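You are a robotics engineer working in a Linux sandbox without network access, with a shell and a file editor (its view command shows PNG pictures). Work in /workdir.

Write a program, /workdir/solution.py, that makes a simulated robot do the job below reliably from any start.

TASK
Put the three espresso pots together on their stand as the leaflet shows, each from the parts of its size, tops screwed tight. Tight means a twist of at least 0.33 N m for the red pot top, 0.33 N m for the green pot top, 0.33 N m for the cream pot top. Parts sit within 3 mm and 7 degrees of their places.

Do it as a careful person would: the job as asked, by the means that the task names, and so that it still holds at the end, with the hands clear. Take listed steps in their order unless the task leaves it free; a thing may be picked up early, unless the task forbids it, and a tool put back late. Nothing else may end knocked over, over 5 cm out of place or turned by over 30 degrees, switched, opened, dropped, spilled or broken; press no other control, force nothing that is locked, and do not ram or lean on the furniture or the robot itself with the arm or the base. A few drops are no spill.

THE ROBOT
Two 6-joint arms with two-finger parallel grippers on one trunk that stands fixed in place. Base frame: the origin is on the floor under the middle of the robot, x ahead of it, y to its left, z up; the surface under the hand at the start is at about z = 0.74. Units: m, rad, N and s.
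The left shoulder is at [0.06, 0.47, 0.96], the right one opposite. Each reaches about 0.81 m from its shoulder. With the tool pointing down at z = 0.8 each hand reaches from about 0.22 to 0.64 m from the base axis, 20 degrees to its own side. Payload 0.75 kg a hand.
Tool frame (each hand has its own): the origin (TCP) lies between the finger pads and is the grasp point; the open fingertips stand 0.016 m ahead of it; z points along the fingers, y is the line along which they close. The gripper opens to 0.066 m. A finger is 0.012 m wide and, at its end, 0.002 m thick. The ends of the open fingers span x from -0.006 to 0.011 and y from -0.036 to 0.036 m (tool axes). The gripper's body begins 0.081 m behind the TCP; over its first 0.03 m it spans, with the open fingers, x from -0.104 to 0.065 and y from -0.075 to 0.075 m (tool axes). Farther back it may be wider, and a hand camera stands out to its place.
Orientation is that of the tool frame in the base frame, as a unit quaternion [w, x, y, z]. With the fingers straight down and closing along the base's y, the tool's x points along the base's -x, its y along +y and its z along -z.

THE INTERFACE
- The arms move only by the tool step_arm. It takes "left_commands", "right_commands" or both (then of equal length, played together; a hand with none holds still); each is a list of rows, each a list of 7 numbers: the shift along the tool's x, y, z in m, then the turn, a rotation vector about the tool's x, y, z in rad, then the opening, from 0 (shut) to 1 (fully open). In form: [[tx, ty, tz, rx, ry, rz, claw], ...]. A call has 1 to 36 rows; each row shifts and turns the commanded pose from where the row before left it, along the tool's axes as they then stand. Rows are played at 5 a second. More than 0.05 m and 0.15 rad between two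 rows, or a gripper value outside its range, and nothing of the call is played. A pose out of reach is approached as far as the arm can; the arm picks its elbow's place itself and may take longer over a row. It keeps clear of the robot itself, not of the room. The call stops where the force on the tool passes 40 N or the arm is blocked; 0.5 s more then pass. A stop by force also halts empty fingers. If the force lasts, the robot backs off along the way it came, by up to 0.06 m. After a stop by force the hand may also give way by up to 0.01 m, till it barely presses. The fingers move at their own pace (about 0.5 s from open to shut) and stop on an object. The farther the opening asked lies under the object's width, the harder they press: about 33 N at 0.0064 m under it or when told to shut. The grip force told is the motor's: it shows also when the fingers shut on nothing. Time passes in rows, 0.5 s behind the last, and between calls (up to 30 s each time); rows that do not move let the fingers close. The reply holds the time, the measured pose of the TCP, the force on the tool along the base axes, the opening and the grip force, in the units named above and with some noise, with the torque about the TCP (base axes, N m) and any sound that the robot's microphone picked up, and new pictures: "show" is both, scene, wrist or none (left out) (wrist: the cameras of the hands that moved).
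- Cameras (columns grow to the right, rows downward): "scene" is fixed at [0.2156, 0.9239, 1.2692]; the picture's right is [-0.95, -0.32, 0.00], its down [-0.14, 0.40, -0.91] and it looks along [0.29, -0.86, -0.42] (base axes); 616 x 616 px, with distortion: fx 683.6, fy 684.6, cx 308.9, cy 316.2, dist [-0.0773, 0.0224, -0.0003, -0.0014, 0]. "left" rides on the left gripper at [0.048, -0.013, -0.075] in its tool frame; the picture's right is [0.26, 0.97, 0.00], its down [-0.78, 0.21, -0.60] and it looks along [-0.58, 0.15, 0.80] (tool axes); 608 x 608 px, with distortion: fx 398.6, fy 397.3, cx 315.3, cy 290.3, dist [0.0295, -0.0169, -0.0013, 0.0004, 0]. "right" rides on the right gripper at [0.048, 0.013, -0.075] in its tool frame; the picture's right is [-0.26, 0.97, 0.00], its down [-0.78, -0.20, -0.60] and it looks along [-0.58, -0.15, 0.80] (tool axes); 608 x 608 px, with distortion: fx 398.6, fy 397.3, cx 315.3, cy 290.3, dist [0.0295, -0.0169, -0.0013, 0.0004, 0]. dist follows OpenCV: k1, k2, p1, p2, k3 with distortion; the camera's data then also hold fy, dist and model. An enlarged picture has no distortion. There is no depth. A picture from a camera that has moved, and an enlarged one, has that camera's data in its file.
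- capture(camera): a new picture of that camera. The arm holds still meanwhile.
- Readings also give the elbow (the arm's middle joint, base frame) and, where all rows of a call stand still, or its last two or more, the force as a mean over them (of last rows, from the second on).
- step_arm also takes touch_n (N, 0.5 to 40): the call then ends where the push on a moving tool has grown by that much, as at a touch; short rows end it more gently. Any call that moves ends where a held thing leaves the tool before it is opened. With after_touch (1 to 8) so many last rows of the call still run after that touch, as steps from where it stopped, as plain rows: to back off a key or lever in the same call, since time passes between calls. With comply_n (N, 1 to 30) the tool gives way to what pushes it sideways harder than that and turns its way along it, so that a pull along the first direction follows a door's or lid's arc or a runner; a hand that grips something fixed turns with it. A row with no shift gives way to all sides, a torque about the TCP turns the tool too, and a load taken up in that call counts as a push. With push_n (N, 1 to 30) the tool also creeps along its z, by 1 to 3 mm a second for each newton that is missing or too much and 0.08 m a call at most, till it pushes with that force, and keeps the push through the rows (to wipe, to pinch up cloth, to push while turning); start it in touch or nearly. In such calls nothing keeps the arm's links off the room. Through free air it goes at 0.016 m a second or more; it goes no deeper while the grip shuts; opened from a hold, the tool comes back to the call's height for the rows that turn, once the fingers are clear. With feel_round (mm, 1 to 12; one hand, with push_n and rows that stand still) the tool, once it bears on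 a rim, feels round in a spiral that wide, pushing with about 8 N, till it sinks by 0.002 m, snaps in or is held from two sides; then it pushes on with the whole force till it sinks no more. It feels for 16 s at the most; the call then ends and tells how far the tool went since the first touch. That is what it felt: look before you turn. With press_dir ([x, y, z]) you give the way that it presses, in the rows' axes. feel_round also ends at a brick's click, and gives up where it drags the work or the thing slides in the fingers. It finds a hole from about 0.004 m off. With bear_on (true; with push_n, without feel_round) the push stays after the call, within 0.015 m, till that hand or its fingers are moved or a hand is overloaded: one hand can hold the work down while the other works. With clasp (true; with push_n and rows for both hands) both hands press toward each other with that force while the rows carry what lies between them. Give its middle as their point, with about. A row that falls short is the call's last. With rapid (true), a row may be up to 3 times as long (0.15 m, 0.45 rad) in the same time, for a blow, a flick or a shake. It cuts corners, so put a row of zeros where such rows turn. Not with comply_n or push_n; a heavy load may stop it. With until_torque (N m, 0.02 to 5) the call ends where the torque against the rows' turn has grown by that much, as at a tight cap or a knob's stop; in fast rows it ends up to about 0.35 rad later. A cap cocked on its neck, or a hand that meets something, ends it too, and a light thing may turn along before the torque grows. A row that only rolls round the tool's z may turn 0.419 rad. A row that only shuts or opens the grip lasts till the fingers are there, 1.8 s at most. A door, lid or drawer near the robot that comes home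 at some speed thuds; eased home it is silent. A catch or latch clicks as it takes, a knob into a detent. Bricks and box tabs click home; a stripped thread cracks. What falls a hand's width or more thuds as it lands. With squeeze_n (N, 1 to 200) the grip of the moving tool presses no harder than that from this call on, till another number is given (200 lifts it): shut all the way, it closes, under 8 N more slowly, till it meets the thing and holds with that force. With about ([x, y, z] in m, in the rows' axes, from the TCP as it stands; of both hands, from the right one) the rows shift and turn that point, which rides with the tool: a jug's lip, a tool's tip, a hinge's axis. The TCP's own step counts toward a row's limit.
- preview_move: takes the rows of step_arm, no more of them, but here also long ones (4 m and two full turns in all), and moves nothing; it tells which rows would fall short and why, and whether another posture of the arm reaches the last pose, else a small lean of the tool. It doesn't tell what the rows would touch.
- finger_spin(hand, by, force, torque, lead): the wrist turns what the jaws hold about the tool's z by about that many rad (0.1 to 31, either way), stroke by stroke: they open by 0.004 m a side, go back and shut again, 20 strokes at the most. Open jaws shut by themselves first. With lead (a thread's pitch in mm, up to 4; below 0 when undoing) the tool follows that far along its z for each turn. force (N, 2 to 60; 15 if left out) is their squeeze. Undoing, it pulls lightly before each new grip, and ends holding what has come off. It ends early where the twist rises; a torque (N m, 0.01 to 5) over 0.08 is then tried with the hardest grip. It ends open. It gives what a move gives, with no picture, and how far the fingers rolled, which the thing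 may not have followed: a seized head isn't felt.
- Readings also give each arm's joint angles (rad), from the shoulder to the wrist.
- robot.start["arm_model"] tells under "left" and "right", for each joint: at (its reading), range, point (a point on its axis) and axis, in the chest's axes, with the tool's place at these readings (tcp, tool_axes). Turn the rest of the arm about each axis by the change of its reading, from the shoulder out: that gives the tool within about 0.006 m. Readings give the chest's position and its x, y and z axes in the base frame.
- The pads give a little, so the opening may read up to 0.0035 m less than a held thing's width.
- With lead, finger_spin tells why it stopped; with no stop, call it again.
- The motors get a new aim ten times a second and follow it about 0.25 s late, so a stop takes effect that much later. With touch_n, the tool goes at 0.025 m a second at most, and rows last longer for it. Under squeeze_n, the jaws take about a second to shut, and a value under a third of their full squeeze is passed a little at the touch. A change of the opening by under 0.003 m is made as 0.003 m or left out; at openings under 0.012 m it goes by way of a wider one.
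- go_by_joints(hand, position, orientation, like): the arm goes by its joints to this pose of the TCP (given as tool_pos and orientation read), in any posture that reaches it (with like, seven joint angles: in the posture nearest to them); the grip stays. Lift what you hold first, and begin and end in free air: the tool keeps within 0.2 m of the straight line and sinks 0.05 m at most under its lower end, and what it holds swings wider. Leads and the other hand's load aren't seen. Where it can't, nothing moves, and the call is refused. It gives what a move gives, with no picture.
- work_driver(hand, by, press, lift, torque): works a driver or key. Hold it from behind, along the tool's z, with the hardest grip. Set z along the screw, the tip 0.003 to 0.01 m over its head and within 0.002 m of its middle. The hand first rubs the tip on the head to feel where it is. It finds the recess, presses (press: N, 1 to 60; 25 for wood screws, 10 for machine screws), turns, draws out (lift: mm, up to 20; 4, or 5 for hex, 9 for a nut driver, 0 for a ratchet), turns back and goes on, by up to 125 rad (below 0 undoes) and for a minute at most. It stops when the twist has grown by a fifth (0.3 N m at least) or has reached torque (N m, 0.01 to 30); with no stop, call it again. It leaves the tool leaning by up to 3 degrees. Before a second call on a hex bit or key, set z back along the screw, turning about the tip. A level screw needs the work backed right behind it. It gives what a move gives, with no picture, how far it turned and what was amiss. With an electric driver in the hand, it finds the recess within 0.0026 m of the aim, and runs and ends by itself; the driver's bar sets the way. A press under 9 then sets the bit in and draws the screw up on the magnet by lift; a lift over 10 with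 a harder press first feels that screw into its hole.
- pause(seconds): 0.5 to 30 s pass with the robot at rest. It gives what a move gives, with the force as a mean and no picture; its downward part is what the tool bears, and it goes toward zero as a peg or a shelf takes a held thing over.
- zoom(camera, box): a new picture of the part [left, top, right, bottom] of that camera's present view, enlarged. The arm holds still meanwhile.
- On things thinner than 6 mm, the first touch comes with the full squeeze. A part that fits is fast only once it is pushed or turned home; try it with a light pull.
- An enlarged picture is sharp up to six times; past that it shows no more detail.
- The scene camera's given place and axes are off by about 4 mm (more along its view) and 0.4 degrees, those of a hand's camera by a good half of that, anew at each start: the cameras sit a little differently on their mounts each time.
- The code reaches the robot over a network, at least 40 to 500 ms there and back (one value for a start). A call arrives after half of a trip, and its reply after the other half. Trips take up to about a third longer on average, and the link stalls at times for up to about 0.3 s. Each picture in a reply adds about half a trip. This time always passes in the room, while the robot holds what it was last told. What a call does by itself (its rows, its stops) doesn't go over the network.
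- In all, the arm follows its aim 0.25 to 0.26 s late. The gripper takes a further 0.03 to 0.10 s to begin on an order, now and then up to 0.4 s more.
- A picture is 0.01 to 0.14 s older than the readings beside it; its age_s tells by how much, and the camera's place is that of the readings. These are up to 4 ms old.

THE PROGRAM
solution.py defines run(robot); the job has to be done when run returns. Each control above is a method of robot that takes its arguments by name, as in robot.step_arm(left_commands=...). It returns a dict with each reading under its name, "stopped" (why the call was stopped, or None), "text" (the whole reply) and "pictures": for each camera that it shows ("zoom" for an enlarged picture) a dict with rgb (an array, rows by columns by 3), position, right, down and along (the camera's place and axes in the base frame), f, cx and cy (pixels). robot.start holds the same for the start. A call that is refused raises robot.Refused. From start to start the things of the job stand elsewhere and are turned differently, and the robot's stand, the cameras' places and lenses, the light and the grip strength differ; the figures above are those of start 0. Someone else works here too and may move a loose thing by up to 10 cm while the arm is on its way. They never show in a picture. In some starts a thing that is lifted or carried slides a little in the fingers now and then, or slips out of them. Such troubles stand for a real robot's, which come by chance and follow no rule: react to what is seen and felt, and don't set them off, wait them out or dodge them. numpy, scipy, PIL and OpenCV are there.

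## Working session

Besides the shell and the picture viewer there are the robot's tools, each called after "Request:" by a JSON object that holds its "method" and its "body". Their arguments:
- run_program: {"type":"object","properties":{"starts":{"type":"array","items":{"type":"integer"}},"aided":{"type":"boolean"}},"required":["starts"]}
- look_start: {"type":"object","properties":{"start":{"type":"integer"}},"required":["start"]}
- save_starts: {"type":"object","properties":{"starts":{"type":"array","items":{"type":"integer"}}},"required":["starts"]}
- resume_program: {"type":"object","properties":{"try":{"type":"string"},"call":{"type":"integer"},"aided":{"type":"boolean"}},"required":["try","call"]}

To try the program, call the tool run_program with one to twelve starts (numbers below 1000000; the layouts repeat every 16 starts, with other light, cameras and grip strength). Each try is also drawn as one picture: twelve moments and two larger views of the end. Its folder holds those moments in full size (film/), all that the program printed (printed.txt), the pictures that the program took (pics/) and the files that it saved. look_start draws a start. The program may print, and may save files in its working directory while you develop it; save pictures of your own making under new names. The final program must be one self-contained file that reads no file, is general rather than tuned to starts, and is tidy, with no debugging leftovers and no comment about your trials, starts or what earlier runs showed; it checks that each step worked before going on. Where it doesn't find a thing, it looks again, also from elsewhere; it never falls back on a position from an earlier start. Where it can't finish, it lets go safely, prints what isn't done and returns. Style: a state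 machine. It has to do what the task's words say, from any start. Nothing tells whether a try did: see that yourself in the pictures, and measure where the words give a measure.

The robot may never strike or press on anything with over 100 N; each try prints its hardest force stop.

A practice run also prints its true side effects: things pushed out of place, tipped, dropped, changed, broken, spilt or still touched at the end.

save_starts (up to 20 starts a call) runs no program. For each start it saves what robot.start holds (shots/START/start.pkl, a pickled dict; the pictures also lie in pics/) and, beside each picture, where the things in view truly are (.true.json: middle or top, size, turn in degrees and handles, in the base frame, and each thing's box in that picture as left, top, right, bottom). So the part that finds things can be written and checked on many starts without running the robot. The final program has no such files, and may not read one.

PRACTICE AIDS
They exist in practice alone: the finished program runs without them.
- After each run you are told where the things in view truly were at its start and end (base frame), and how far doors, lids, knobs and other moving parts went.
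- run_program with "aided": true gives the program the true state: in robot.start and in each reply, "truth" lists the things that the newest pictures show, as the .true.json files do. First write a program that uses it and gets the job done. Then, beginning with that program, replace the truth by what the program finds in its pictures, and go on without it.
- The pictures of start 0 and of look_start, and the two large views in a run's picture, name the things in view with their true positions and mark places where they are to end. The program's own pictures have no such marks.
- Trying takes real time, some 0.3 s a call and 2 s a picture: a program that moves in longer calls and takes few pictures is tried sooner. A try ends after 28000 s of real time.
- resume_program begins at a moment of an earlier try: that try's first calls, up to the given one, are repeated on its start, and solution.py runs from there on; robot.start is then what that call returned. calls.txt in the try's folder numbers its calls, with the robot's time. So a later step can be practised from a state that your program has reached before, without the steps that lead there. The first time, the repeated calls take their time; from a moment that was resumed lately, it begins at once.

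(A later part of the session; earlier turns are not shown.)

```bash
cd /workdir; ls; wc src/*; cat build.sh
```

```text
__pycache__
an.py
bias.py
both.sh
build.sh
cal2.py
cal3.pkl
cal3.py
ck.py
dev.py
devlib.py
dry.py
dv.py
e1.py
e2.py
e3.py
e4.py
e5.py
e_hook.py
e_top.py
ed.py
exp.py
expl.py
fing.py
fitstand.py
fo.py
fs2.py
hy.py
kin.py
lag.pkl
lag0.py
lag1.py
lag2.py
leans.py
lib.py
ly.pkl
m0.py
mock.py
mon.sh
mont.py
pics
quant.py
runs
shapefit.py
shots
shp.py
side.py
solution.py
src
src_c10
src_c7
src_c9
st.py
st2.py
stand0.pkl
stand1.pkl
start0
stiff.py
sv.py
t_ang.py
t_bas.py
t_bas2.py
t_cov.py
t_cup.py
t_dbg.py
t_find.py
t_g.py
t_gz.py
t_han.py
t_leaf.py
t_ly.py
t_ly2.py
t_ly3.py
t_mem.py
t_mint.py
t_mos.py
t_no.py
t_plan.py
t_rank.py
t_ring.py
t_s43.py
t_show.py
t_stand.py
t_str.py
t_sv.py
t_sv2.py
t_sv3.py
t_top.py
t_ver.py
t_ver2.py
t_wall.py
t_why.py
th.py
tp.pkl
tp.py
tp2.py
tq.py
truth.py
v
vis.py
zs.py
    88    320   2273 src/10_base.py
   249   1556  12696 src/20_arm.py
   184   1201   9466 src/30_vision.py
   143    999   7189 src/40_shapes.py
   248   1955  13301 src/42_parts.py
   287   2155  16433 src/45_search.py
   107    597   5193 src/50_hand.py
   189   1515  11860 src/60_plan.py
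   484   2845  25128 src/70_job.py
  1979  13143 103539 total
#!/bin/bash
# build.sh [extra files]: solution.py = src/* + extras
cd /workdir; cat src/*.py "$@" > solution.py; cat src/*.py > lib.py; python3 -m py_compile solution.py
```

```bash
cd /workdir; cat src/70_job*
```

```text
# ---------------------------------------------------------------- the job

def way_out(pose):
    """The way nearest to straight up along which open fingers leave what is between them."""
    return unit(np.array([0, 0, 1.0]) - pose[Z, Y] * pose[:3, Y])


class Job:
    """The state machine. Each state is a method that does one step, checks it, and names the next state."""

    PATIENCE = 8
    SIGHTINGS = [(0.33, 0, 0, 0), (0.25, 0.1, -1, 0), (0.22, 0.4, -2.2, 0), (0.22, 0.35, 0, 0.3), (0.22, 0.8, 0, 0),
                 (0.22, 0.35, 0, -0.3), (0.25, 0.1, 1, 0), (0.22, 0.4, 2.2, 0)]
    SURVEY = np.array([(0.32, 0.08), (0.32, 0.3), (0.32, 0.54), (0.48, 0.44), (0.48, 0.18), (0.62, 0.08), (0.62, 0.32),
                       (0.62, 0.56), (0.76, 0.44), (0.76, 0.2)])
    CORNERS = np.array([(0.255, -0.72), (0.86, 0.66)])
    THREAD_LEAD, THREAD_DEPTH, TIGHT, AMPLE_TURN = 2.5 * MM / (2 * np.pi), 5 * MM, 0.33, 18.5

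    def __init__(self, robot):
        self.robot, self.room = robot, Room()
        self.hands = [Hand(robot, side) for side in ("left", "right")]
        self.steps = [self.room.parts[kind, size] for kind in STEPS for size in range(3)]
        self.state, self.setbacks = "calibrate", 0
        self.hand, self.part, self.way = self.hands[0], None, None
        self.looks, self.origin, self.station, self.sighted, self.span, self.inside = 0, None, None, None, 0.0, False

    def step(self):
        try:
            self.state = getattr(self, self.state)()
        except (Trouble, self.robot.Refused) as trouble:
            self.note(f"In state {self.state}: {trouble}")
            self.state = {"recover": "finish", "finish": None}.get(self.state, "recover")

    # ------------------------------------------------------------ helpers

    def note(self, setback):
        """Tells of a setback, and remembers where the hand was, so that the next try differs."""
        print(setback)
        (self.part or self).setbacks += 1
        if self.part:
            self.part.failures.append(self.hand.pose())

    def park(self, hand):
        if not hand.parked:
            hand.open_to(FULL_OPENING)
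            hand.follow(self.room.path(hand, shift(0.3, -0.47 * hand.mirror, 1.03) @ tool_down(0)))
            hand.parked = True

    def travel(self, hand, pose):
        """Takes a hand through free air to a pose, with the other one out of its way."""
        self.park(self.hands[hand is self.hands[0]])
        self.hand, hand.parked = hand, False
        hand.follow(self.room.path(hand, pose), speed=0.65 if hand.load else 1, rest=1)

    def overlook(self, places, distance, aside=0.0):
        """Views from above of some places on the table, each by the hand on that side."""
        views = []
        for place in sorted(places, key=lambda place: (place[Y] < 0) != (self.hand.side == "right")):
            hand, target = self.hands[int(place[Y] < 0)], np.r_[place[:2], TABLE]
            pose = self.room.sighting(hand, target, distance, 0.6 * hand.heading_to(target) + aside * hand.mirror, -0.25)
            if pose is not None:
                hand.open_to(FULL_OPENING)
                self.travel(hand, pose)
                views.append(hand.look())
        return views

    def search(self, views, low, high):
        """Looks in the views for all parts that have no pose."""
        for view in views:
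            view.cover([apply(self.room.leaflet, Leaflet.CORNERS)])
        wanted = [part for part in self.room.parts.values() if part.pose is None and (part in self.steps or not self.part)]
        area = Area(np.maximum(low, self.CORNERS[0]), np.minimum(high, self.CORNERS[1]))
        Search(views, area).find(wanted, self.room.known())
        self.room.left_end = max([self.room.left_end] + [part.pose[Y, 3] + 0.13 for part in self.room.known()])

    def look_at(self, part):
        return self.hand.look(apply(part.pose, [0, 0, part.shape.height * 0.6]), part.shape.radius + 28 * MM)

    def examine(self, part, view):
        """Measures a loose part anew. False if it isn't there."""
        fit = examined(part, view, near(self.room.known(part), part.pose, 70 * MM))
        found = fit.support > part.LEAST + (0.05 if lying(fit.pose) else -0.05) and part.lowest(fit.pose) > TABLE - 7 * MM
        if found:
            part.pose = part.oriented(fit.pose, [view])
        return found

    def hiders(self, thing):
        return near(self.room.known(thing), thing.pose, 0.2)

    def measure_seat(self):
        """Measures what takes the part anew, and with it the rest of that pot."""
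        seat, pot = self.room.seat_of(self.part), self.room.pot(self.part.size)
        view = self.look_at(seat)
        for reach in (4 * MM, 12 * MM):
            fit = seat_fit(seat, view, self.hiders(seat), reach)
            if fit.support > 0.35:
                move = fit.pose @ inverse(seat.pose)
                for thing in {seat, *pot}:
                    thing.pose = move @ thing.pose
                return
        raise Trouble(f"the place of the {self.part.name} is not seen")

    def measure_load(self, least=0.0):
        """Measures how the part lies in the fingers; a change under the least is left out."""
        hand, part = self.hand, self.part
        part.pose = hand.pose() @ hand.load_pose
        fit = held_fit(part, self.look_at(part), hand.pose())
        if fit.support < 0.25:
            raise Trouble(f"the {part.name} is not seen in the fingers")
        if length(apply(fit.pose, part.points()) - apply(part.pose, part.points())).mean() > least:
            part.pose, hand.load_pose = fit.pose, inverse(hand.pose()) @ fit.pose

    def delivery(self):
        """The tool pose that has the held part at its place."""
        place = self.way.place
        if self.way.final:
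            place = self.room.place_of(self.part)
            place = place @ turn(Z, self.part.SPINS[np.abs(wrapped(self.part.SPINS + yaw_of(place) - yaw_of(self.way.place))).argmin()])
        return place @ inverse(self.hand.load_pose)

    def reach(self, pose, point, height):
        """Brings the open fingers down round something from a height."""
        hand, above = self.hand, shift(*height * way_out(pose)) @ pose
        hand.glide(above, speed=0.4)
        hand.settle(above, point, across=1 * MM, along=2.5 * MM, tries=5)
        hand.glide(pose, speed=0.15)
        hand.settle(pose, point, across=1 * MM, along=0.8 * MM, tries=5)

    def shut(self, squeeze):
        """Shuts the fingers; a part that shifts between them as they close may stop the call."""
        try:
            self.hand.grip(0, squeeze_n=squeeze)
        except Trouble:
            self.hand.grip(0)

    def draw_in(self):
        """Draws the fingers together inside a top, and checks that they have come off its wall."""
        opening = max(self.span - 19 * MM, 14 * MM)
        for rest in (1, 8):
            self.hand.grip(opening, rest)
            if self.hand.opening < opening + 6 * MM:
                return
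        raise Trouble(f"the fingers are caught in the {self.part.name}")

    def let_go(self):
        """Frees the fingers from what they are round or in, and lifts them off it."""
        hand = self.hand
        hand.load = None
        if self.inside:
            self.draw_in()
        else:
            hand.grip(max(hand.opening + 9 * MM, 13 * MM))
        hand.withdraw(30 * MM * way_out(hand.pose()), speed=0.3)
        self.inside = False

    def holds(self):
        return self.hand.opening > max(1.5 * MM, 0.5 * self.part.width)

    # ------------------------------------------------------------ getting to know the room

    def calibrate(self):
        """Finds the stand, and learns from sightings of it how the arms and cameras truly sit."""
        for hand in self.hands:
            hand.synchronise()
            self.park(hand)
            hand.find_mount(self.robot.capture(camera=hand.side)["pictures"][hand.side])
        middle, picture = np.array([0.5, 0, TABLE]), self.robot.capture(camera="scene")["pictures"]["scene"]
        fit = find_stand(View(picture, camera_pose(picture)), middle)
        fit = fit or next(filter(None, (find_stand(view, middle) for view in self.overlook([(0.5, 0.1), (0.5, -0.1)], 0.42))), None)
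        if fit is None:
            raise Trouble("the stand is not seen")
        calibration = Calibration(self.hands, shift(*fit.pose[:2, 3], TABLE) @ turn(Z, yaw_of(fit.pose)))
        for hand, (distance, lean, roll, side) in itertools.product(self.hands, self.SIGHTINGS):
            target = calibration.stand[:3, 3]
            pose = self.room.sighting(hand, target, distance, hand.heading_to(target), lean, turn(X, side) @ turn(Z, roll))
            if pose is not None:
                self.travel(hand, pose)
                view = hand.look()
                start = slid(Stand(), calibration.stand, [view], 0.03 if hand.sightings else 0.06)[0]
                fit = Fit(Stand(), start, [0.02] * 3 + [0.06] * 3, [view], np.array([10, 7, 5, 3, 2, 1.5]) * MM)
                if fit.support > 0.45:
                    calibration.add(view, fit)
                    calibration.solve()
        if min(len(hand.sightings) for hand in self.hands) < 4:
            raise Trouble("the stand was not seen from enough sides")
        self.room.set_stand(calibration.stand)
        return "survey"

    def survey(self):
        """Looks over the whole table for the leaflet and the loose parts; again from elsewhere if one is missing."""
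        room = self.room
        for part in self.steps:
            part.pose = part.pose if part.placed else None
        for offset, distance, aside in (((0, 0), 0.42, 0), ((0.03, 0.05), 0.36, 0.7)):
            views = self.overlook([*(self.SURVEY + offset), *((self.SURVEY + offset) * [1, -1])], distance, aside)
            room.leaflet = find_leaflet(views, room.stand) if room.leaflet is None else room.leaflet
            if room.leaflet is not None:
                self.search(views, *self.CORNERS)
                room.bare = room.bare or bare_spots(views)
                if all(part.pose is not None for part in self.steps):
                    break
            views.clear()
        if room.leaflet is None:
            raise Trouble("the leaflet is not seen")
        for size in range(3):
            cup, basket = room.parts[Cup, size], room.parts[Basket, size]
            if cup.pose is None and basket.pose is not None and not basket.placed and not lying(basket.pose):
                cup.pose = shift(*basket.pose[:2, 3], BOARD) if basket.pose[Z, 3] > TABLE + 5 * MM else None
        return "choose"

    def locate(self):
        """Looks for a part round the spot where it was last. One that was let go at its place may be there after all."""
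        part = self.part
        last, part.pose = part.pose, None
        views = self.overlook(last[:2, 3] + np.array([(-0.06, 0), (0.03, 0.07), (0.03, -0.07)]), 0.33)
        if views:
            self.search(views, last[:2, 3] - 0.2, last[:2, 3] + 0.2)
        if part.pose is None and self.station is not None and self.looks < 3:
            part.pose = last
            return "verify"
        return "choose"

    # ------------------------------------------------------------ moving a part

    def choose(self):
        """Takes the leaflet's next step, for the pots that have not been given up; the least troubled pot first."""
        lost = {part.size for part in self.steps if part.setbacks > self.PATIENCE}
        due = [part for part in self.steps if part.size not in lost and not (part.placed and part.tight)]
        if not due:
            return "finish"
        self.part = min((part for part in due if type(part) is type(due[0])), key=lambda part: part.setbacks // 3)
        self.looks, self.station, self.sighted = 0, None, None
        if self.part.pose is None:
            self.part.setbacks += self.PATIENCE // 2
            return "survey"
        if self.part.placed:
            return "enter"
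        self.way = self.room.route(self.hands, self.part)
        if self.way.cost == np.inf:
            self.note(f"No hand can take the {self.part.name} where it is seen.")
            return "locate"
        return "approach"

    def unsighted(self):
        """Whether the part will hide its place once it is held, and the hand has not measured that place yet."""
        return isinstance(self.part, Top) and self.way.final and self.sighted is not self.way.hand

    def sight(self):
        """Measures the part's place with the empty hand, turned as it will bring the part."""
        part, hand, room, seat = self.part, self.way.hand, self.room, self.room.seat_of(self.part)
        hand.open_to(FULL_OPENING)
        self.travel(hand, room.vantage(hand, self.way.place @ self.way.grasp, part, seat, room.pot(part.size)[1:]))
        self.measure_seat()
        self.sighted = hand
        return "approach"

    def close_vantage(self):
        """A tool pose over the grasp from which the camera sees the part."""
        part, hand, pose = self.part, self.way.hand, self.part.pose @ self.way.grasp
        hand.open_to(part.width + 14 * MM)
        return self.room.vantage(hand, shift(*part.over() * way_out(pose)) @ pose, part, part)

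    def approach(self):
        """Measures the part from close by with the hand turned as it will take it; or from above, if that view is poor."""
        if self.unsighted():
            return "sight"
        part, hand, pose, steep = self.part, self.way.hand, self.close_vantage(), None
        middle = apply(part.pose, part.middle)
        if unit((pose @ hand.mount)[:3, 3] - middle)[Z] < 0.45 or part.setbacks % 2:
            steep = self.room.sighting(hand, middle, 0.28, hand.heading_to(middle), -0.2)
        self.travel(hand, pose if steep is None else steep)
        if not self.examine(part, self.look_at(part)):
            self.note(f"The {part.name} is not where it was.")
            return "locate"
        part.pose, self.looks = part.levelled(part.pose), self.looks + 1
        self.way = self.room.route(self.hands if self.looks < 3 else [hand], part)
        if self.way.cost == np.inf:
            raise Trouble(f"no hand can take the {part.name}")
        turned = steep is None and length(between(pose, part.pose @ self.way.grasp)[3:]) > 0.4
        if self.unsighted() or self.looks < 4 and (self.way.hand is not hand or turned):
            return "approach"
        return "take" if steep is None else "align"

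    def align(self):
        """Corrects a measure from above by a look with the hand turned as it will take the part."""
        part = self.part
        self.travel(self.hand, self.close_vantage())
        fit = flat_fit(part, self.look_at(part), near(self.room.known(part), part.pose, 70 * MM))
        if fit.support < 0.15:
            self.note(f"The {part.name} is no longer seen.")
            return "locate"
        part.pose = part.levelled(fit.pose) if fit.support > 0.3 else part.pose
        return "take"

    def take(self):
        """Grips the part, checks its width, and lifts it."""
        part, hand = self.part, self.hand
        self.reach(part.pose @ self.way.grasp, Fingers.TIP, part.over())
        self.shut(part.SQUEEZE)
        if not self.holds() or not -3.5 * MM < hand.opening - part.width < part.SLACK * MM:
            raise Trouble(f"the fingers did not close on the {part.name} as they should")
        if part.HOLD:
            self.shut(part.HOLD)
        pads = Fingers.TIP - [0, 0, part.bite]
        hand.load, hand.load_pose, self.origin = part, inverse(hand.pose()) @ part.pose, part.pose
        hand.load_pose[Y, 3] -= apply(hand.load_pose @ self.way.grasp, pads)[Y]
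        lifts = np.array([shift(z=height * MM) for height in (20, 35, 50, 65, 80)])
        gaps = self.room.clearance(apply(lifts @ hand.pose(), hand.points()), [part])
        hand.withdraw(lifts[np.argmax(gaps >= min(8 * MM, gaps.max())), :3, 3], speed=0.3)
        return "carry"

    def carry(self):
        """Brings the part over its place, and measures both from there."""
        part, hand, room = self.part, self.hand, self.room
        pose = shift(z=part.hover()) @ self.delivery()
        seat, measuring = room.seat_of(part), self.way.final and not self.sighted
        others = [other for other in room.pot(part.size) if other is not seat]
        self.travel(hand, room.vantage(hand, pose, part, seat, others) if measuring else shift(z=20 * MM) @ pose)
        if not self.holds():
            raise Trouble(f"the {part.name} has slipped out")
        self.measure_load()
        if measuring:
            self.measure_seat()
        return "lower"

    def lower(self):
        """Lines the part up over its place, lowers it as far as the fingers allow, and lets go."""
        part, hand = self.part, self.hand
        entry, stop = (part.ENTRY * MM, part.STOP * MM) if self.way.final else (4 * MM, (1 if part.TIPPY else -1) * MM)
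        hand.glide(*(shift(z=height) @ self.delivery() for height in (part.hover(), entry + 3 * MM)), speed=0.3, rest=1)
        self.measure_load(1 * MM)
        pose, point = self.delivery(), apply(hand.load_pose, [0, 0, part.nose * self.way.final])
        spare = (1 if stop < entry else 0.5) * MM
        hand.settle(shift(z=entry + spare) @ pose, point, across=0.4 * MM, along=2 * spare + 0.8 * MM, tries=14)
        if stop < entry:
            hand.sink(shift(z=stop) @ pose, point)
        part.pose = pose @ hand.load_pose
        self.let_go()
        self.station, self.looks = hand.pose(), 0
        return "verify" if self.way.final else "choose"

    def verify(self):
        """Checks that the part sits in its place."""
        part, hand, room = self.part, self.way.hand, self.room
        place = room.place_of(part)
        part.pose, self.looks = shift(*place[:3, 3]) @ turn(Z, yaw_of(part.pose)), self.looks + 1
        self.travel(hand, room.vantage(hand, shift(z=-15 * MM) @ self.station, part, part, room.pot(part.size)))
        view = self.look_at(part)
        fit = placed_fit(part, view, self.hiders(part))
        if fit.support > part.LEAST - 0.05:
            part.pose = part.oriented(fit.pose, [view])
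        elif not self.examine(part, view):
            self.note(f"The {part.name} is not seen in its place.")
            return "verify" if self.looks == 1 else "locate"
        miss = part.pose[:3, 3] - place[:3, 3]
        twisted = len(part.SPINS) < len(SPINS) and abs(wrapped(yaw_of(part.pose) - yaw_of(place), np.pi / 5)) > 6 * DEG
        if length(miss[:2]) < part.OFF_CENTRE * MM and miss[Z] < 2 * MM and tilt_of(part.pose) < 2.7 * DEG and not twisted:
            part.pose, part.placed = shift(z=-miss[Z]) @ part.levelled(part.pose), True
            return "choose"
        self.note(f"The {part.name} does not sit well.")
        fits = room.parts[Boiler, part.size].width + length(miss[:2]) + 2 * MM < FULL_OPENING
        flat = isinstance(part, (Gasket, Disc)) and length(miss) < 8 * MM
        return "centre" if flat and fits and part.setbacks % 3 and part.setbacks <= self.PATIENCE else "choose"

    def centre(self):
        """Nudges a gasket or disc home, along its slope, by a light pinch of the boiler's neck."""
        hand, part, boiler = self.hand, self.part, self.room.parts[Boiler, self.part.size]
        miss = (part.pose - boiler.pose)[:2, 3]
        pose = self.room.pinch(hand, boiler, unit(part.pose[:2, Z] if tilt_of(part.pose) > 2 * DEG else miss))
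        hand.open_to(FULL_OPENING)
        self.travel(hand, shift(z=35 * MM) @ pose)
        self.reach(shift(*miss / 2) @ pose, Fingers.TIP, 18 * MM)
        self.shut(6)
        self.let_go()
        self.station, self.looks = hand.pose(), 0
        return "verify"

    # ------------------------------------------------------------ screwing a top

    def enter(self):
        """Puts the fingers into the top, and spreads them to feel its width."""
        top = self.part
        self.way = self.room.strokes(self.hands, top)
        if self.way.cost == np.inf:
            raise Trouble(f"no hand can turn the {top.name}")
        hand, hub = self.way.hand, top.hub(self.way.lean)
        hand.open_to(max(top.span - 20 * MM, 15 * MM))
        self.travel(hand, self.room.vantage(hand, shift(z=25 * MM) @ top.spread(self.way, 1), top, top))
        if not self.examine(top, self.look_at(top)):
            self.note(f"The {top.name} is not seen on its boiler.")
            top.placed, self.station = False, hand.pose()
            return "locate"
        top.pose, top.drift = top.levelled(top.pose), 0.0
        top.turned, top.push = min(top.turned, self.AMPLE_TURN - 2.5), min(top.push, 20)
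        self.inside, self.span = True, top.span
        self.reach(top.spread(self.way, 1), hub, 25 * MM)
        hand.grip(top.span + 2 * MM, rest=2, squeeze_n=200)
        self.span = hand.opening - np.clip(0.47 * (top.span + 2 * MM - hand.opening), 0, 3 * MM)
        return "stroke"

    def stroke(self):
        """Turns the top by one stroke and feels the twist. The push lets the boiler slip on the stand only when it is tight."""
        top, hand, way = self.part, self.hand, self.way
        hub, poses, ahead = top.hub(way.lean), top.spread(way, np.linspace(1, -1, 9)), turn(Z, way.heading)[:3, X]
        offsets = np.array([shift(*share * top.drift * ahead) for share in np.linspace(0.4, 1, 9)])
        arc, pressed = hand.joints(poses), hand.joints(offsets @ poses)
        hand.press(arc[0], hub, (0, 0, 4, 8), self.span - 2 * MM)
        hand.press(pressed[0], hub, (12, top.push), self.span + 3 * MM)
        strain = hand.force
        hand.follow(pressed, speed=0.6, rest=1, point=hub, push=top.push)
        miss, strain = hand.miss(poses[-1], hub)[:3], max(strain, hand.force)
        if miss[Z] < -10 * MM:
            raise Trouble(f"the fingers have lost the {top.name}")
        top.twists.append(hand.twist)
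        hand.press(arc[-1], hub, (8, 0), self.span - 2 * MM)
        self.draw_in()
        if top.turned * self.THREAD_LEAD < self.THREAD_DEPTH:
            top.pose = shift(z=-2 * way.half * self.THREAD_LEAD) @ top.pose
        top.turned += 2 * way.half
        if (top.rises()[-3:] > self.TIGHT + 0.03).sum() >= 2 or top.turned > self.AMPLE_TURN + 3 * (way.lean < 0.4):
            return "leave"
        top.drift = np.clip(top.drift + 0.6 * miss @ ahead, -8 * MM, 8 * MM)
        if top.turned > 8 and top.push < 21 or top.turned > 13.5 and strain < 31:
            top.push = min(top.push + 3, 31)
        elif strain > 37:
            top.push -= 2
        hand.follow(np.vstack([hand.q, arc[::-1]]), rest=1)
        hand.settle(top.spread(way, 1), hub, across=1 * MM, along=2 * MM, tries=2)
        return "stroke"

    def leave(self):
        """Takes the fingers out, and checks that the top has gone down its thread and is tight."""
        top, hand = self.part, self.hand
        self.let_go()
        self.travel(hand, self.room.vantage(hand, shift(z=-15 * MM) @ hand.pose(), top, top))
        if not self.examine(top, self.look_at(top)):
            raise Trouble(f"the {top.name} is not seen")
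        depth = self.room.place_of(top)[Z, 3] - top.pose[Z, 3]
        twisted = top.rises()[-4:].max() > self.TIGHT or top.turned > self.AMPLE_TURN
        top.pose, top.tight = top.levelled(top.pose), depth > 3 * MM and twisted
        if not top.tight:
            self.note(f"The {top.name} is not tight yet.")
            top.setbacks, top.placed = top.setbacks + 2, depth > 0.5 * MM
            top.turned, top.twists = max(depth, 0) / self.THREAD_LEAD, []
        return "choose"

    # ------------------------------------------------------------ setbacks, and the end

    def recover(self):
        """Frees the hand after a setback, keeping hold of a part if it still can go on with it."""
        hand, part = self.hand, self.part
        hand.read(self.robot.pause(seconds=1))
        hand.synchronise()
        if hand.load and self.holds():
            hand.withdraw([0, 0, 20 * MM])
            if part.setbacks > self.PATIENCE:
                self.way = self.way._replace(place=self.origin, final=False)
            if part.setbacks <= self.PATIENCE + 2:
                return "carry"
        if hand.load and not self.holds():
            part.pose, hand.load, self.station = hand.pose() @ hand.load_pose, None, None
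            hand.withdraw([0, 0, 30 * MM])
            return "locate"
        if part is None:
            return "finish" if self.setbacks > 2 else "calibrate" if self.room.stand is None else "survey"
        self.let_go()
        return "choose"

    def finish(self):
        """Takes the hands clear, and tells what is not done."""
        for part in self.steps:
            if not (part.placed and part.tight):
                print(f"Not done: the {part.name} is not {'tight' if part.placed else 'in its place'}.")
        for hand in sorted(self.hands, key=lambda hand: hand is not self.hand):
            if hand is not self.hand or not self.inside:
                self.park(hand)


def run(robot):
    job = Job(robot)
    while job.state:
        job.step()
```

```bash
cd /workdir; cat src/10_base* src/20_arm* src/50_hand*
```

```text
import itertools
from collections import namedtuple

import cv2
import numpy as np
from scipy import fft, special
from scipy.spatial.transform import Rotation

MM = 0.001
DEG = np.pi / 180
X, Y, Z = 0, 1, 2
TABLE = 0.74
BOARD = TABLE + 8 * MM


class Trouble(Exception):
    """A step did not have the outcome that it should have."""


# ---------------------------------------------------------------- geometry

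def turn(axis, angle):
    """Pose (4 x 4) turned about a coordinate axis; an array of angles gives an array of poses."""
    angle = np.asarray(angle, float)
    pose = np.zeros(angle.shape + (4, 4)) + np.eye(4)
    i, j = (axis + 1) % 3, (axis + 2) % 3
    pose[..., i, i] = pose[..., j, j] = np.cos(angle)
    pose[..., j, i] = np.sin(angle)
    pose[..., i, j] = -np.sin(angle)
    return pose


def shift(x=0.0, y=0.0, z=0.0):
    pose = np.eye(4)
    pose[:3, 3] = x, y, z
    return pose


def nudged(pose, step):
    """The pose shifted by step[:3] and turned about its own origin by step[3:], in the outer axes."""
    result = pose.copy()
    result[:3, 3] += step[:3]
    result[:3, :3] = cv2.Rodrigues(np.array(step[3:6], float))[0] @ pose[:3, :3]
    return result


def between(first, second):
    """The step that nudges the first pose into the second."""
    twist = Rotation.from_matrix(second[:3, :3] @ first[:3, :3].T).as_rotvec()
    return np.r_[second[:3, 3] - first[:3, 3], twist]


def inverse(pose):
    return np.linalg.inv(pose)


def apply(pose, points):
    return np.asarray(points) @ np.swapaxes(pose[..., :3, :3], -1, -2) + (
        pose[..., None, :3, 3] if pose.ndim > 2 else pose[:3, 3])


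def length(vectors):
    return np.linalg.norm(vectors, axis=-1)


def unit(vectors):
    return vectors / (length(vectors)[..., None] + 1e-12)


def wrapped(angle, period=2 * np.pi):
    return (angle + period / 2) % period - period / 2


def tilt_of(pose):
    return np.arccos(np.clip(pose[2, 2], -1, 1))


def lying(pose):
    return tilt_of(pose) > 45 * DEG


def yaw_of(pose):
    return np.arctan2(pose[1, 0] - pose[0, 1], pose[0, 0] + pose[1, 1])


def tool_down(heading, lean=0.0):
    """Tool pose with the fingers down, leant toward the heading and closing across it."""
    return turn(Z, heading) @ turn(Y, np.pi - lean)


# ---------------------------------------------------------------- the arms

UPPER_ARM, FOREARM, HAND, ELBOW_BEND = 0.3059, 0.3001, 0.1998, 0.196
FULL_OPENING = 66 * MM
REAL_JOINTS = [0, 1, 3, 4, 5, 6]
JOINT_RANGE = np.array([[-3.0, -1.7, 0.5, -2.95, 0.17, -3.0], [3.0, 1.205, 3.0, 2.95, 2.14, 3.0]])
LAG = np.array([[-2, 0, -7, -1, -5, -2], [2, 6, 1, 1, -1, 2]]) * 1e-3
SHOULDER_LAG_PER_LEVER = np.array([-0.09, -0.025])
STIFFNESS = np.array([170, 275, 280, 75, 75, 14.0])
STEP_DOUBT = np.array([1.2, 1.5, 2.5, 2, 2.5, 3]) * 1e-3
REVERSAL_DOUBT = np.array([1.6, 9, 4, 2.2, 3.2, 3.5]) * 1e-3


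class Arm:
    """Kinematics of one arm, and moves that allow for the sag and friction of its soft joints.

    Joint vectors are as the motors read them. Poses are true ones: they include the joint
    offsets, the flex and the base's misplacement that the calibration has found.
    """

    def __init__(self, robot, side):
        self.robot, self.side = robot, side
        self.mirror = -1 if side == "left" else 1
        self.signs = np.array([self.mirror, 1, 1, self.mirror, 1, self.mirror])
        start = robot.start
        self.shoulder = np.add(start["arm_model"][side]["point"][1], start["chest position"])
        self.offsets, self.flex, self.base = np.zeros(6), np.zeros(6), np.eye(4)
        self.trim = np.zeros(6)
        self.rising = np.ones(6, bool)
        self.claw = 1.0
        self.read(start)
        self.aim = self.q.copy()
        tool = self.frames(self.q)[5]
        self.mount = inverse(tool) @ camera_pose(start["pictures"][side])

    def frames(self, q):
        """The frame of each joint; the last is the tool's."""
        q = np.asarray(q)
        waist = shift(*self.shoulder) @ turn(Z, q[..., 0])
        upper = waist @ turn(Y, q[..., 1] + ELBOW_BEND)
        fore = upper @ shift(z=UPPER_ARM) @ turn(Y, q[..., 2] - ELBOW_BEND)
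        roll = fore @ shift(z=FOREARM) @ turn(Z, q[..., 3])
        wrist = roll @ turn(Y, q[..., 4])
        return waist, upper, fore, roll, wrist, wrist @ shift(z=HAND) @ turn(Z, q[..., 5])

    def jacobian(self, q, point=(0, 0, 0)):
        """Motion of a point of the tool, and the tool's turn, per radian of each joint."""
        frames = self.frames(q)
        tip = (frames[5] @ shift(*point))[..., :3, 3]
        axes = np.stack([f[..., :3, k] for f, k in zip(frames, (Z, Y, Y, Z, Y, Z))], -2)
        levers = tip[..., None, :] - np.stack([f[..., :3, 3] for f in frames], -2)
        return np.swapaxes(np.concatenate([np.cross(axes, levers), axes], -1), -1, -2)

    def levers(self, q):
        return -self.jacobian(q)[..., 2, :]

    def pose(self, q=None):
        q = self.q if q is None else q
        return self.base @ self.frames(q + self.offsets + self.flex * self.levers(q))[5]

    def solve(self, pose):
        """Joint angles of an ideal arm for a tool pose; NaN where it is out of reach."""
        wrist = pose[..., :3, 3] - HAND * pose[..., :3, 2] - self.shoulder
        waist = np.arctan2(wrist[..., 1], wrist[..., 0])
        out, up = np.hypot(wrist[..., 0], wrist[..., 1]), wrist[..., 2]
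        cosine = (out ** 2 + up ** 2 - UPPER_ARM ** 2 - FOREARM ** 2) / (2 * UPPER_ARM * FOREARM)
        bend = np.arccos(np.where(np.abs(cosine) < 1, cosine, np.nan))
        upper = np.arctan2(out, up) - np.arctan2(FOREARM * np.sin(bend), UPPER_ARM + FOREARM * np.cos(bend))
        m = turn(Y, -upper - bend) @ turn(Z, -waist) @ pose
        return np.stack([waist, upper - ELBOW_BEND, bend + ELBOW_BEND,
                         np.arctan2(m[..., 1, 2], m[..., 0, 2]), np.arccos(np.clip(m[..., 2, 2], -1, 1)),
                         np.arctan2(m[..., 2, 1], -m[..., 2, 0])], -1)

    def joints(self, pose):
        """The readings at which the tool truly has this pose."""
        q = self.solve(inverse(self.base) @ pose) - self.offsets
        return q - self.flex * self.levers(q)

    def margin(self, q):
        """How far joint vectors stay within the usable range; negative if they do not."""
        return np.nan_to_num(np.minimum(q - JOINT_RANGE[0], JOINT_RANGE[1] - q).min(-1), nan=-1.0)

    def read(self, reply):
        """Takes in the readings of a reply; the finely given TCP refines the coarse joint angles."""
        q = np.array(reply[self.side + "_joint angles"])[REAL_JOINTS] * self.signs
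        slope = self.jacobian(q)[:3]
        miss = reply[self.side + "_tool_pos"] - self.frames(q)[5][:3, 3]
        self.q = q + slope.T @ np.linalg.solve(slope @ slope.T + 0.03 * np.eye(3), miss)
        self.opening, self.force = reply[self.side + "_opening"], length(reply[self.side + "_force"])
        self.twist = reply[self.side + "_wrist_torque"][Z]
        self.reply = reply
        return reply

    def lag(self, q, rising):
        """How far the command has to lead the joints while each of them rises or falls."""
        lag = np.where(rising, LAG[1], LAG[0])
        lag[1] += SHOULDER_LAG_PER_LEVER[int(rising[1])] * self.levers(q)[1]
        return lag

    def at_ease(self):
        """The command that keeps the arm where it is without a push."""
        return self.q + (self.lag(self.q, np.ones(6, bool)) + self.lag(self.q, np.zeros(6, bool))) / 2

    def rows(self, aims, claw):
        """Rows for step_arm that take the commanded pose through these joint vectors."""
        rows = []
        poses = self.frames(np.vstack([self.aim, aims]))[5]
        for last, pose in zip(poses, poses[1:]):
            step = between(last, pose)
            count = int(max(length(step[:3]) / 0.049, length(step[3:]) / 0.148)) + 1
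            for k in range(count):
                axes = nudged(last, step * k / count)[:3, :3]
                rows.append([*(step[:3] @ axes / count), *(step[3:] @ axes / count), claw])
        self.aim = np.array(aims[-1])
        return np.array(rows).tolist()

    def send(self, aims, **options):
        rows = self.rows(aims, self.claw)
        for first in range(0, len(rows), 36):
            command = {self.side + "_commands": rows[first:first + 36]}
            reply = self.read(self.robot.step_arm(**command, **options))
            if reply["stopped"]:
                self.aim, self.trim, self.rising[1] = self.q.copy(), np.zeros(6), True
                raise Trouble(f"the {self.side} arm was stopped: {reply['stopped']}")
        return reply

    def synchronise(self):
        """Makes the commanded pose known again by sending the arm to where it already is."""
        self.aim = self.at_ease()
        pose = self.frames(self.aim)[5]
        x, y, z, w = Rotation.from_matrix(pose[:3, :3]).as_quat()
        self.read(self.robot.go_by_joints(hand=self.side, position=pose[:3, 3].tolist(), orientation=[w, x, y, z],
                                          like=self.reply[self.side + "_joint angles"]))

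    def paced(self, path, speed):
        """One joint vector a row along the path, with a gentle start and end."""
        poses = self.frames(path)[5]
        turned = length(np.diff(poses[:, :3, :3], axis=0).reshape(-1, 9)) / np.sqrt(2)
        cost = np.max([length(np.diff(poses[:, :3, 3], axis=0)) / 0.04, turned / 0.125,
                       np.abs(np.diff(path, axis=0)).max(1) / 0.2], axis=0) / speed
        cost = np.r_[0, np.cumsum(cost + 1e-9)]
        count = int(np.ceil(cost[-1] + 1.4))
        steps = np.minimum(np.minimum(np.arange(count), np.arange(count)[::-1]) + 1.0, 2.5)
        moments = np.cumsum(steps) / steps.sum() * cost[-1]
        return np.stack([np.interp(moments, cost, column) for column in path.T], 1)

    def order(self, q, point=(0, 0, 0), push=0):
        """The command that holds the arm at q while a point of the tool pushes down with so many newtons."""
        return q + self.lag(q, self.rising) + self.trim - push * self.jacobian(q, point)[Z] / STIFFNESS

    def follow(self, path, speed=1.0, rest=0, point=(0, 0, 0), push=0):
        """Moves along a path of joint vectors. After a rest in free air, the lag that is left trims the next move."""
        if self.margin(path[1:]).min() < -0.04:
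            raise Trouble(f"a pose is out of the {self.side} arm's reach")
        points = self.paced(path, speed)
        aims = []
        for step, q in zip(np.diff(np.vstack([path[0], points]), axis=0), points):
            self.rising = np.where(np.abs(step) > 3e-4, step > 0, self.rising)
            self.trim = self.trim * np.exp(-np.abs(step).max() / 0.2)
            aims.append(self.order(q, point, push))
        self.send(aims + aims[-1:] * rest)
        if rest and not push:
            self.learn_trim()

    def press(self, q, point, pushes, opening):
        """Stays at q, sets the fingers, and pushes down with each force in turn."""
        self.open_to(opening)
        self.send([self.order(q, point, push) for push in pushes])

    def learn_trim(self):
        self.trim = np.clip(self.aim - self.q - self.lag(self.q, self.rising), -0.025, 0.025)

    def straight(self, *poses):
        """Joint path along straight lines from the present pose through the poses."""
        corners = [self.pose(), *poses]
        return self.joints(np.array([corners[0]] + [
            nudged(a, between(a, b) * share) for a, b in zip(corners, corners[1:]) for share in np.linspace(0.1, 1, 10)]))

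    def glide(self, *poses, **options):
        self.follow(self.straight(*poses), **options)

    def withdraw(self, step, speed=0.4):
        """Shifts the tool by a step, or as much of it as the arm can."""
        path = self.straight(shift(*step) @ self.pose())
        able = np.cumprod(self.margin(path[1:]) > -0.04).sum()
        if able:
            self.follow(path[:able + 1], speed)

    def miss(self, pose, point):
        """The step that takes a point of the tool to where this pose has it."""
        return between(self.pose() @ shift(*point), pose @ shift(*point))

    def inch(self, step, point, scale):
        """A small step of a point of the tool, by the joints that are the least likely to stick or jump."""
        slope, wanted = self.jacobian(self.q, point) / scale[:, None], step / scale
        best, least = np.zeros(6), np.inf
        for chosen in map(np.array, itertools.product((False, True), repeat=6)):
            if chosen.any():
                change = np.zeros(6)
                change[chosen] = np.linalg.lstsq(slope[:, chosen], wanted, rcond=None)[0]
                doubt = np.where((change > 0) == self.rising, STEP_DOUBT, REVERSAL_DOUBT) + 0.1 * np.abs(change)
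                cost = np.sum((wanted - slope @ change) ** 2) + 0.5 * np.sum((doubt * length(slope.T))[chosen] ** 2)
                if cost < least:
                    best, least = change, cost
        rising = np.where(best != 0, best > 0, self.rising)
        aim = self.aim + best + self.lag(self.q, rising) - self.lag(self.q, self.rising)
        self.rising = rising
        self.send([aim])

    def settle(self, pose, point=(0, 0, 0), across=0.4 * MM, along=0.7 * MM, tries=8):
        """Inches through free air until a point of the tool is where this pose has it; less strictly with each try."""
        scale = np.array([across, across, along, 0.025, 0.025, 0.05])
        for count in range(tries + 1):
            miss = self.miss(pose, point)
            close = abs(miss[Z]) < along and max(length(miss[:2]) / across, *np.abs(miss / scale)[3:]) < 1 + 0.06 * count
            if close or count == tries:
                self.learn_trim()
                return close
            self.inch(miss, point, scale)

    def sink(self, pose, point, stride=3 * MM):
        """Lowers a point of the tool straight toward its place until it is there or held up, and ends its push."""
        scale = np.array([0.4 * MM, 0.4 * MM, 1 * MM, 0.03, 0.03, 0.06])
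        owed = 0.0
        while True:
            miss = self.miss(pose, point)
            if miss[Z] > -0.5 * MM or owed > (6.5 if miss[Z] < -2 * MM else 2.5) * MM:
                break
            step = min(stride, 1 * MM - miss[Z])
            self.inch(np.r_[miss[:2], -step, miss[3:]], point, scale)
            owed = max(0.0, 0.9 * owed + step - (self.miss(pose, point)[Z] - miss[Z]))
        if owed > 1.5 * MM:
            self.send([self.at_ease()])

    def open_to(self, opening):
        """Sets the opening that the fingers take with the next move."""
        self.claw = float(np.clip(opening / FULL_OPENING, 0, 1))

    def grip(self, opening, rest=0, **options):
        self.open_to(opening)
        return self.send([self.aim] * (1 + rest), **options)


def camera_pose(picture):
    pose = shift(*picture["position"])
    pose[:3, :3] = Rotation.from_matrix(np.array([picture[k] for k in ("right", "down", "along")]).T).as_matrix()
    return pose


# ---------------------------------------------------------------- an arm with its camera

class Hand(Arm):
    """An arm that looks with its camera."""

    def __init__(self, robot, side):
        super().__init__(robot, side)
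        self.lens = robot.start["pictures"][side]
        self.sightings, self.parked = [], False
        self.load, self.load_pose = None, None

    def look(self, at=None, radius=None):
        """A new view; enlarged to this radius round a point, if one is given."""
        camera = self.pose() @ self.mount
        if at is None:
            picture = self.robot.capture(camera=self.side)["pictures"][self.side]
        else:
            whole = View(self.lens, camera)
            half = int(np.clip(radius * whole.scale(at), 60, whole.size.min() // 2))
            column, row = np.clip(whole.project(at), half, whole.size - half).astype(int).tolist()
            box = [column - half, row - half, column + half, row + half]
            picture = self.robot.zoom(camera=self.side, box=box)["pictures"]["zoom"]
        return self.view_of(picture)

    def view_of(self, picture):
        view = View(picture, self.pose() @ self.mount)
        view.hand, view.joints = self, self.q.copy()
        view.cover([apply(self.pose(), hull) for hull in Fingers(self.opening).hulls()])
        return view

    def points(self):
        """Points of the fingers and of what they hold, in the tool frame."""
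        held = [apply(self.load_pose, self.load.points())] if self.load else []
        return np.vstack([Fingers(self.claw * FULL_OPENING if self.claw else self.opening).points()] + held)

    def find_mount(self, picture):
        """Corrects the camera's place on the gripper by where it sees the fingers. True if it saw them well."""
        fingers, view = Fingers(self.opening), View(picture, self.mount)
        start = slid(fingers, np.eye(4), [view], 12 * MM)[0]
        fit = Fit(fingers, np.eye(4), [4 * MM] * 3 + [0.003] * 3, [view],
                  np.array([5, 4, 3, 2, 1, 0.6]) * MM, start=start)
        if fit.support > 0.6:
            self.mount = inverse(fit.pose) @ self.mount
        return fit.support > 0.6

    def facing(self, target, distance, orientation):
        """The tool pose in this orientation that has the target between the fingertips in the picture."""
        eye = self.mount[:3, 3]
        pose = orientation.copy()
        pose[:3, 3] = target - orientation[:3, :3] @ (eye + distance * unit(Fingers.TIP + [6 * MM, 0, 0] - eye))
        return pose

    def heading_to(self, point):
        return np.arctan2(point[1] - self.shoulder[1], point[0] - self.shoulder[0])


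class Calibration:
    """The errors of both arms, and the stand's place, from sightings of the stand."""

    OFFSETS = [12, 12, 12, 40, 40, 40]
    FLEX = [10] * 6
    BASE = [10, 5, 2, 3, 3, 1]
    MOUNT = [0.5, 0.3, 0.4, 1.5, 2, 1]
    SPREAD = np.array([OFFSETS, FLEX, BASE, MOUNT]) * 1e-3
    USUAL_FLEX = np.array([0, -5, -8, -6, 4, 0]) * 1e-3

    def __init__(self, hands, stand):
        self.hands, self.stand, self.first = hands, stand, stand
        self.mounts = [hand.mount for hand in hands]
        self.values = np.zeros(3 + 24 * len(hands))

    def add(self, view, fit):
        """Notes where the stand was relative to the camera, and how sure that is."""
        axes = np.kron(np.eye(2), view.pose[:3, :3])
        doubt = np.linalg.inv(fit.information + np.eye(6)) + np.diag([0.4 * MM] * 3 + [0.0015] * 3) ** 2
        weight = np.linalg.cholesky(np.linalg.inv(axes.T @ doubt @ axes)).T
        view.hand.sightings.append((view.joints, inverse(view.pose) @ fit.pose, weight))

    def adopt(self, values):
        self.values = values
        self.stand = nudged(self.first, np.array([values[0], values[1], 0, 0, 0, values[2] * 4]) * 0.03)
        for hand, mount, own in zip(self.hands, self.mounts, values[3:].reshape(-1, 4, 6) * self.SPREAD):
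            hand.offsets, hand.flex = own[0], own[1] + self.USUAL_FLEX
            hand.base = nudged(shift(*hand.shoulder), own[2]) @ shift(*-hand.shoulder)
            hand.mount = nudged(np.eye(4), own[3]) @ mount

    def misses(self, values):
        self.adopt(values)
        found = [values]
        for hand in self.hands:
            if hand.sightings:
                joints, seen, weights = map(np.array, zip(*hand.sightings))
                expected = inverse(hand.pose(joints) @ hand.mount) @ self.stand
                twist = Rotation.from_matrix(seen[:, :3, :3] @ np.swapaxes(expected[:, :3, :3], 1, 2)).as_rotvec()
                found.append((weights @ np.c_[seen[:, :3, 3] - expected[:, :3, 3], twist][..., None]).ravel())
        return np.concatenate(found)

    def solve(self):
        values = self.values
        for width in (100, 5, 3, 3):
            misses = self.misses(values)
            slope = np.stack([self.misses(values + step) - misses for step in np.eye(len(values)) * 1e-5], 1) / 1e-5
            weights = np.where(np.arange(len(misses)) < len(values), 1, 1 / (1 + (misses / width) ** 2))
            values = values - np.linalg.solve(slope.T @ (slope * weights[:, None]), slope.T @ (weights * misses))
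        self.adopt(values)
```

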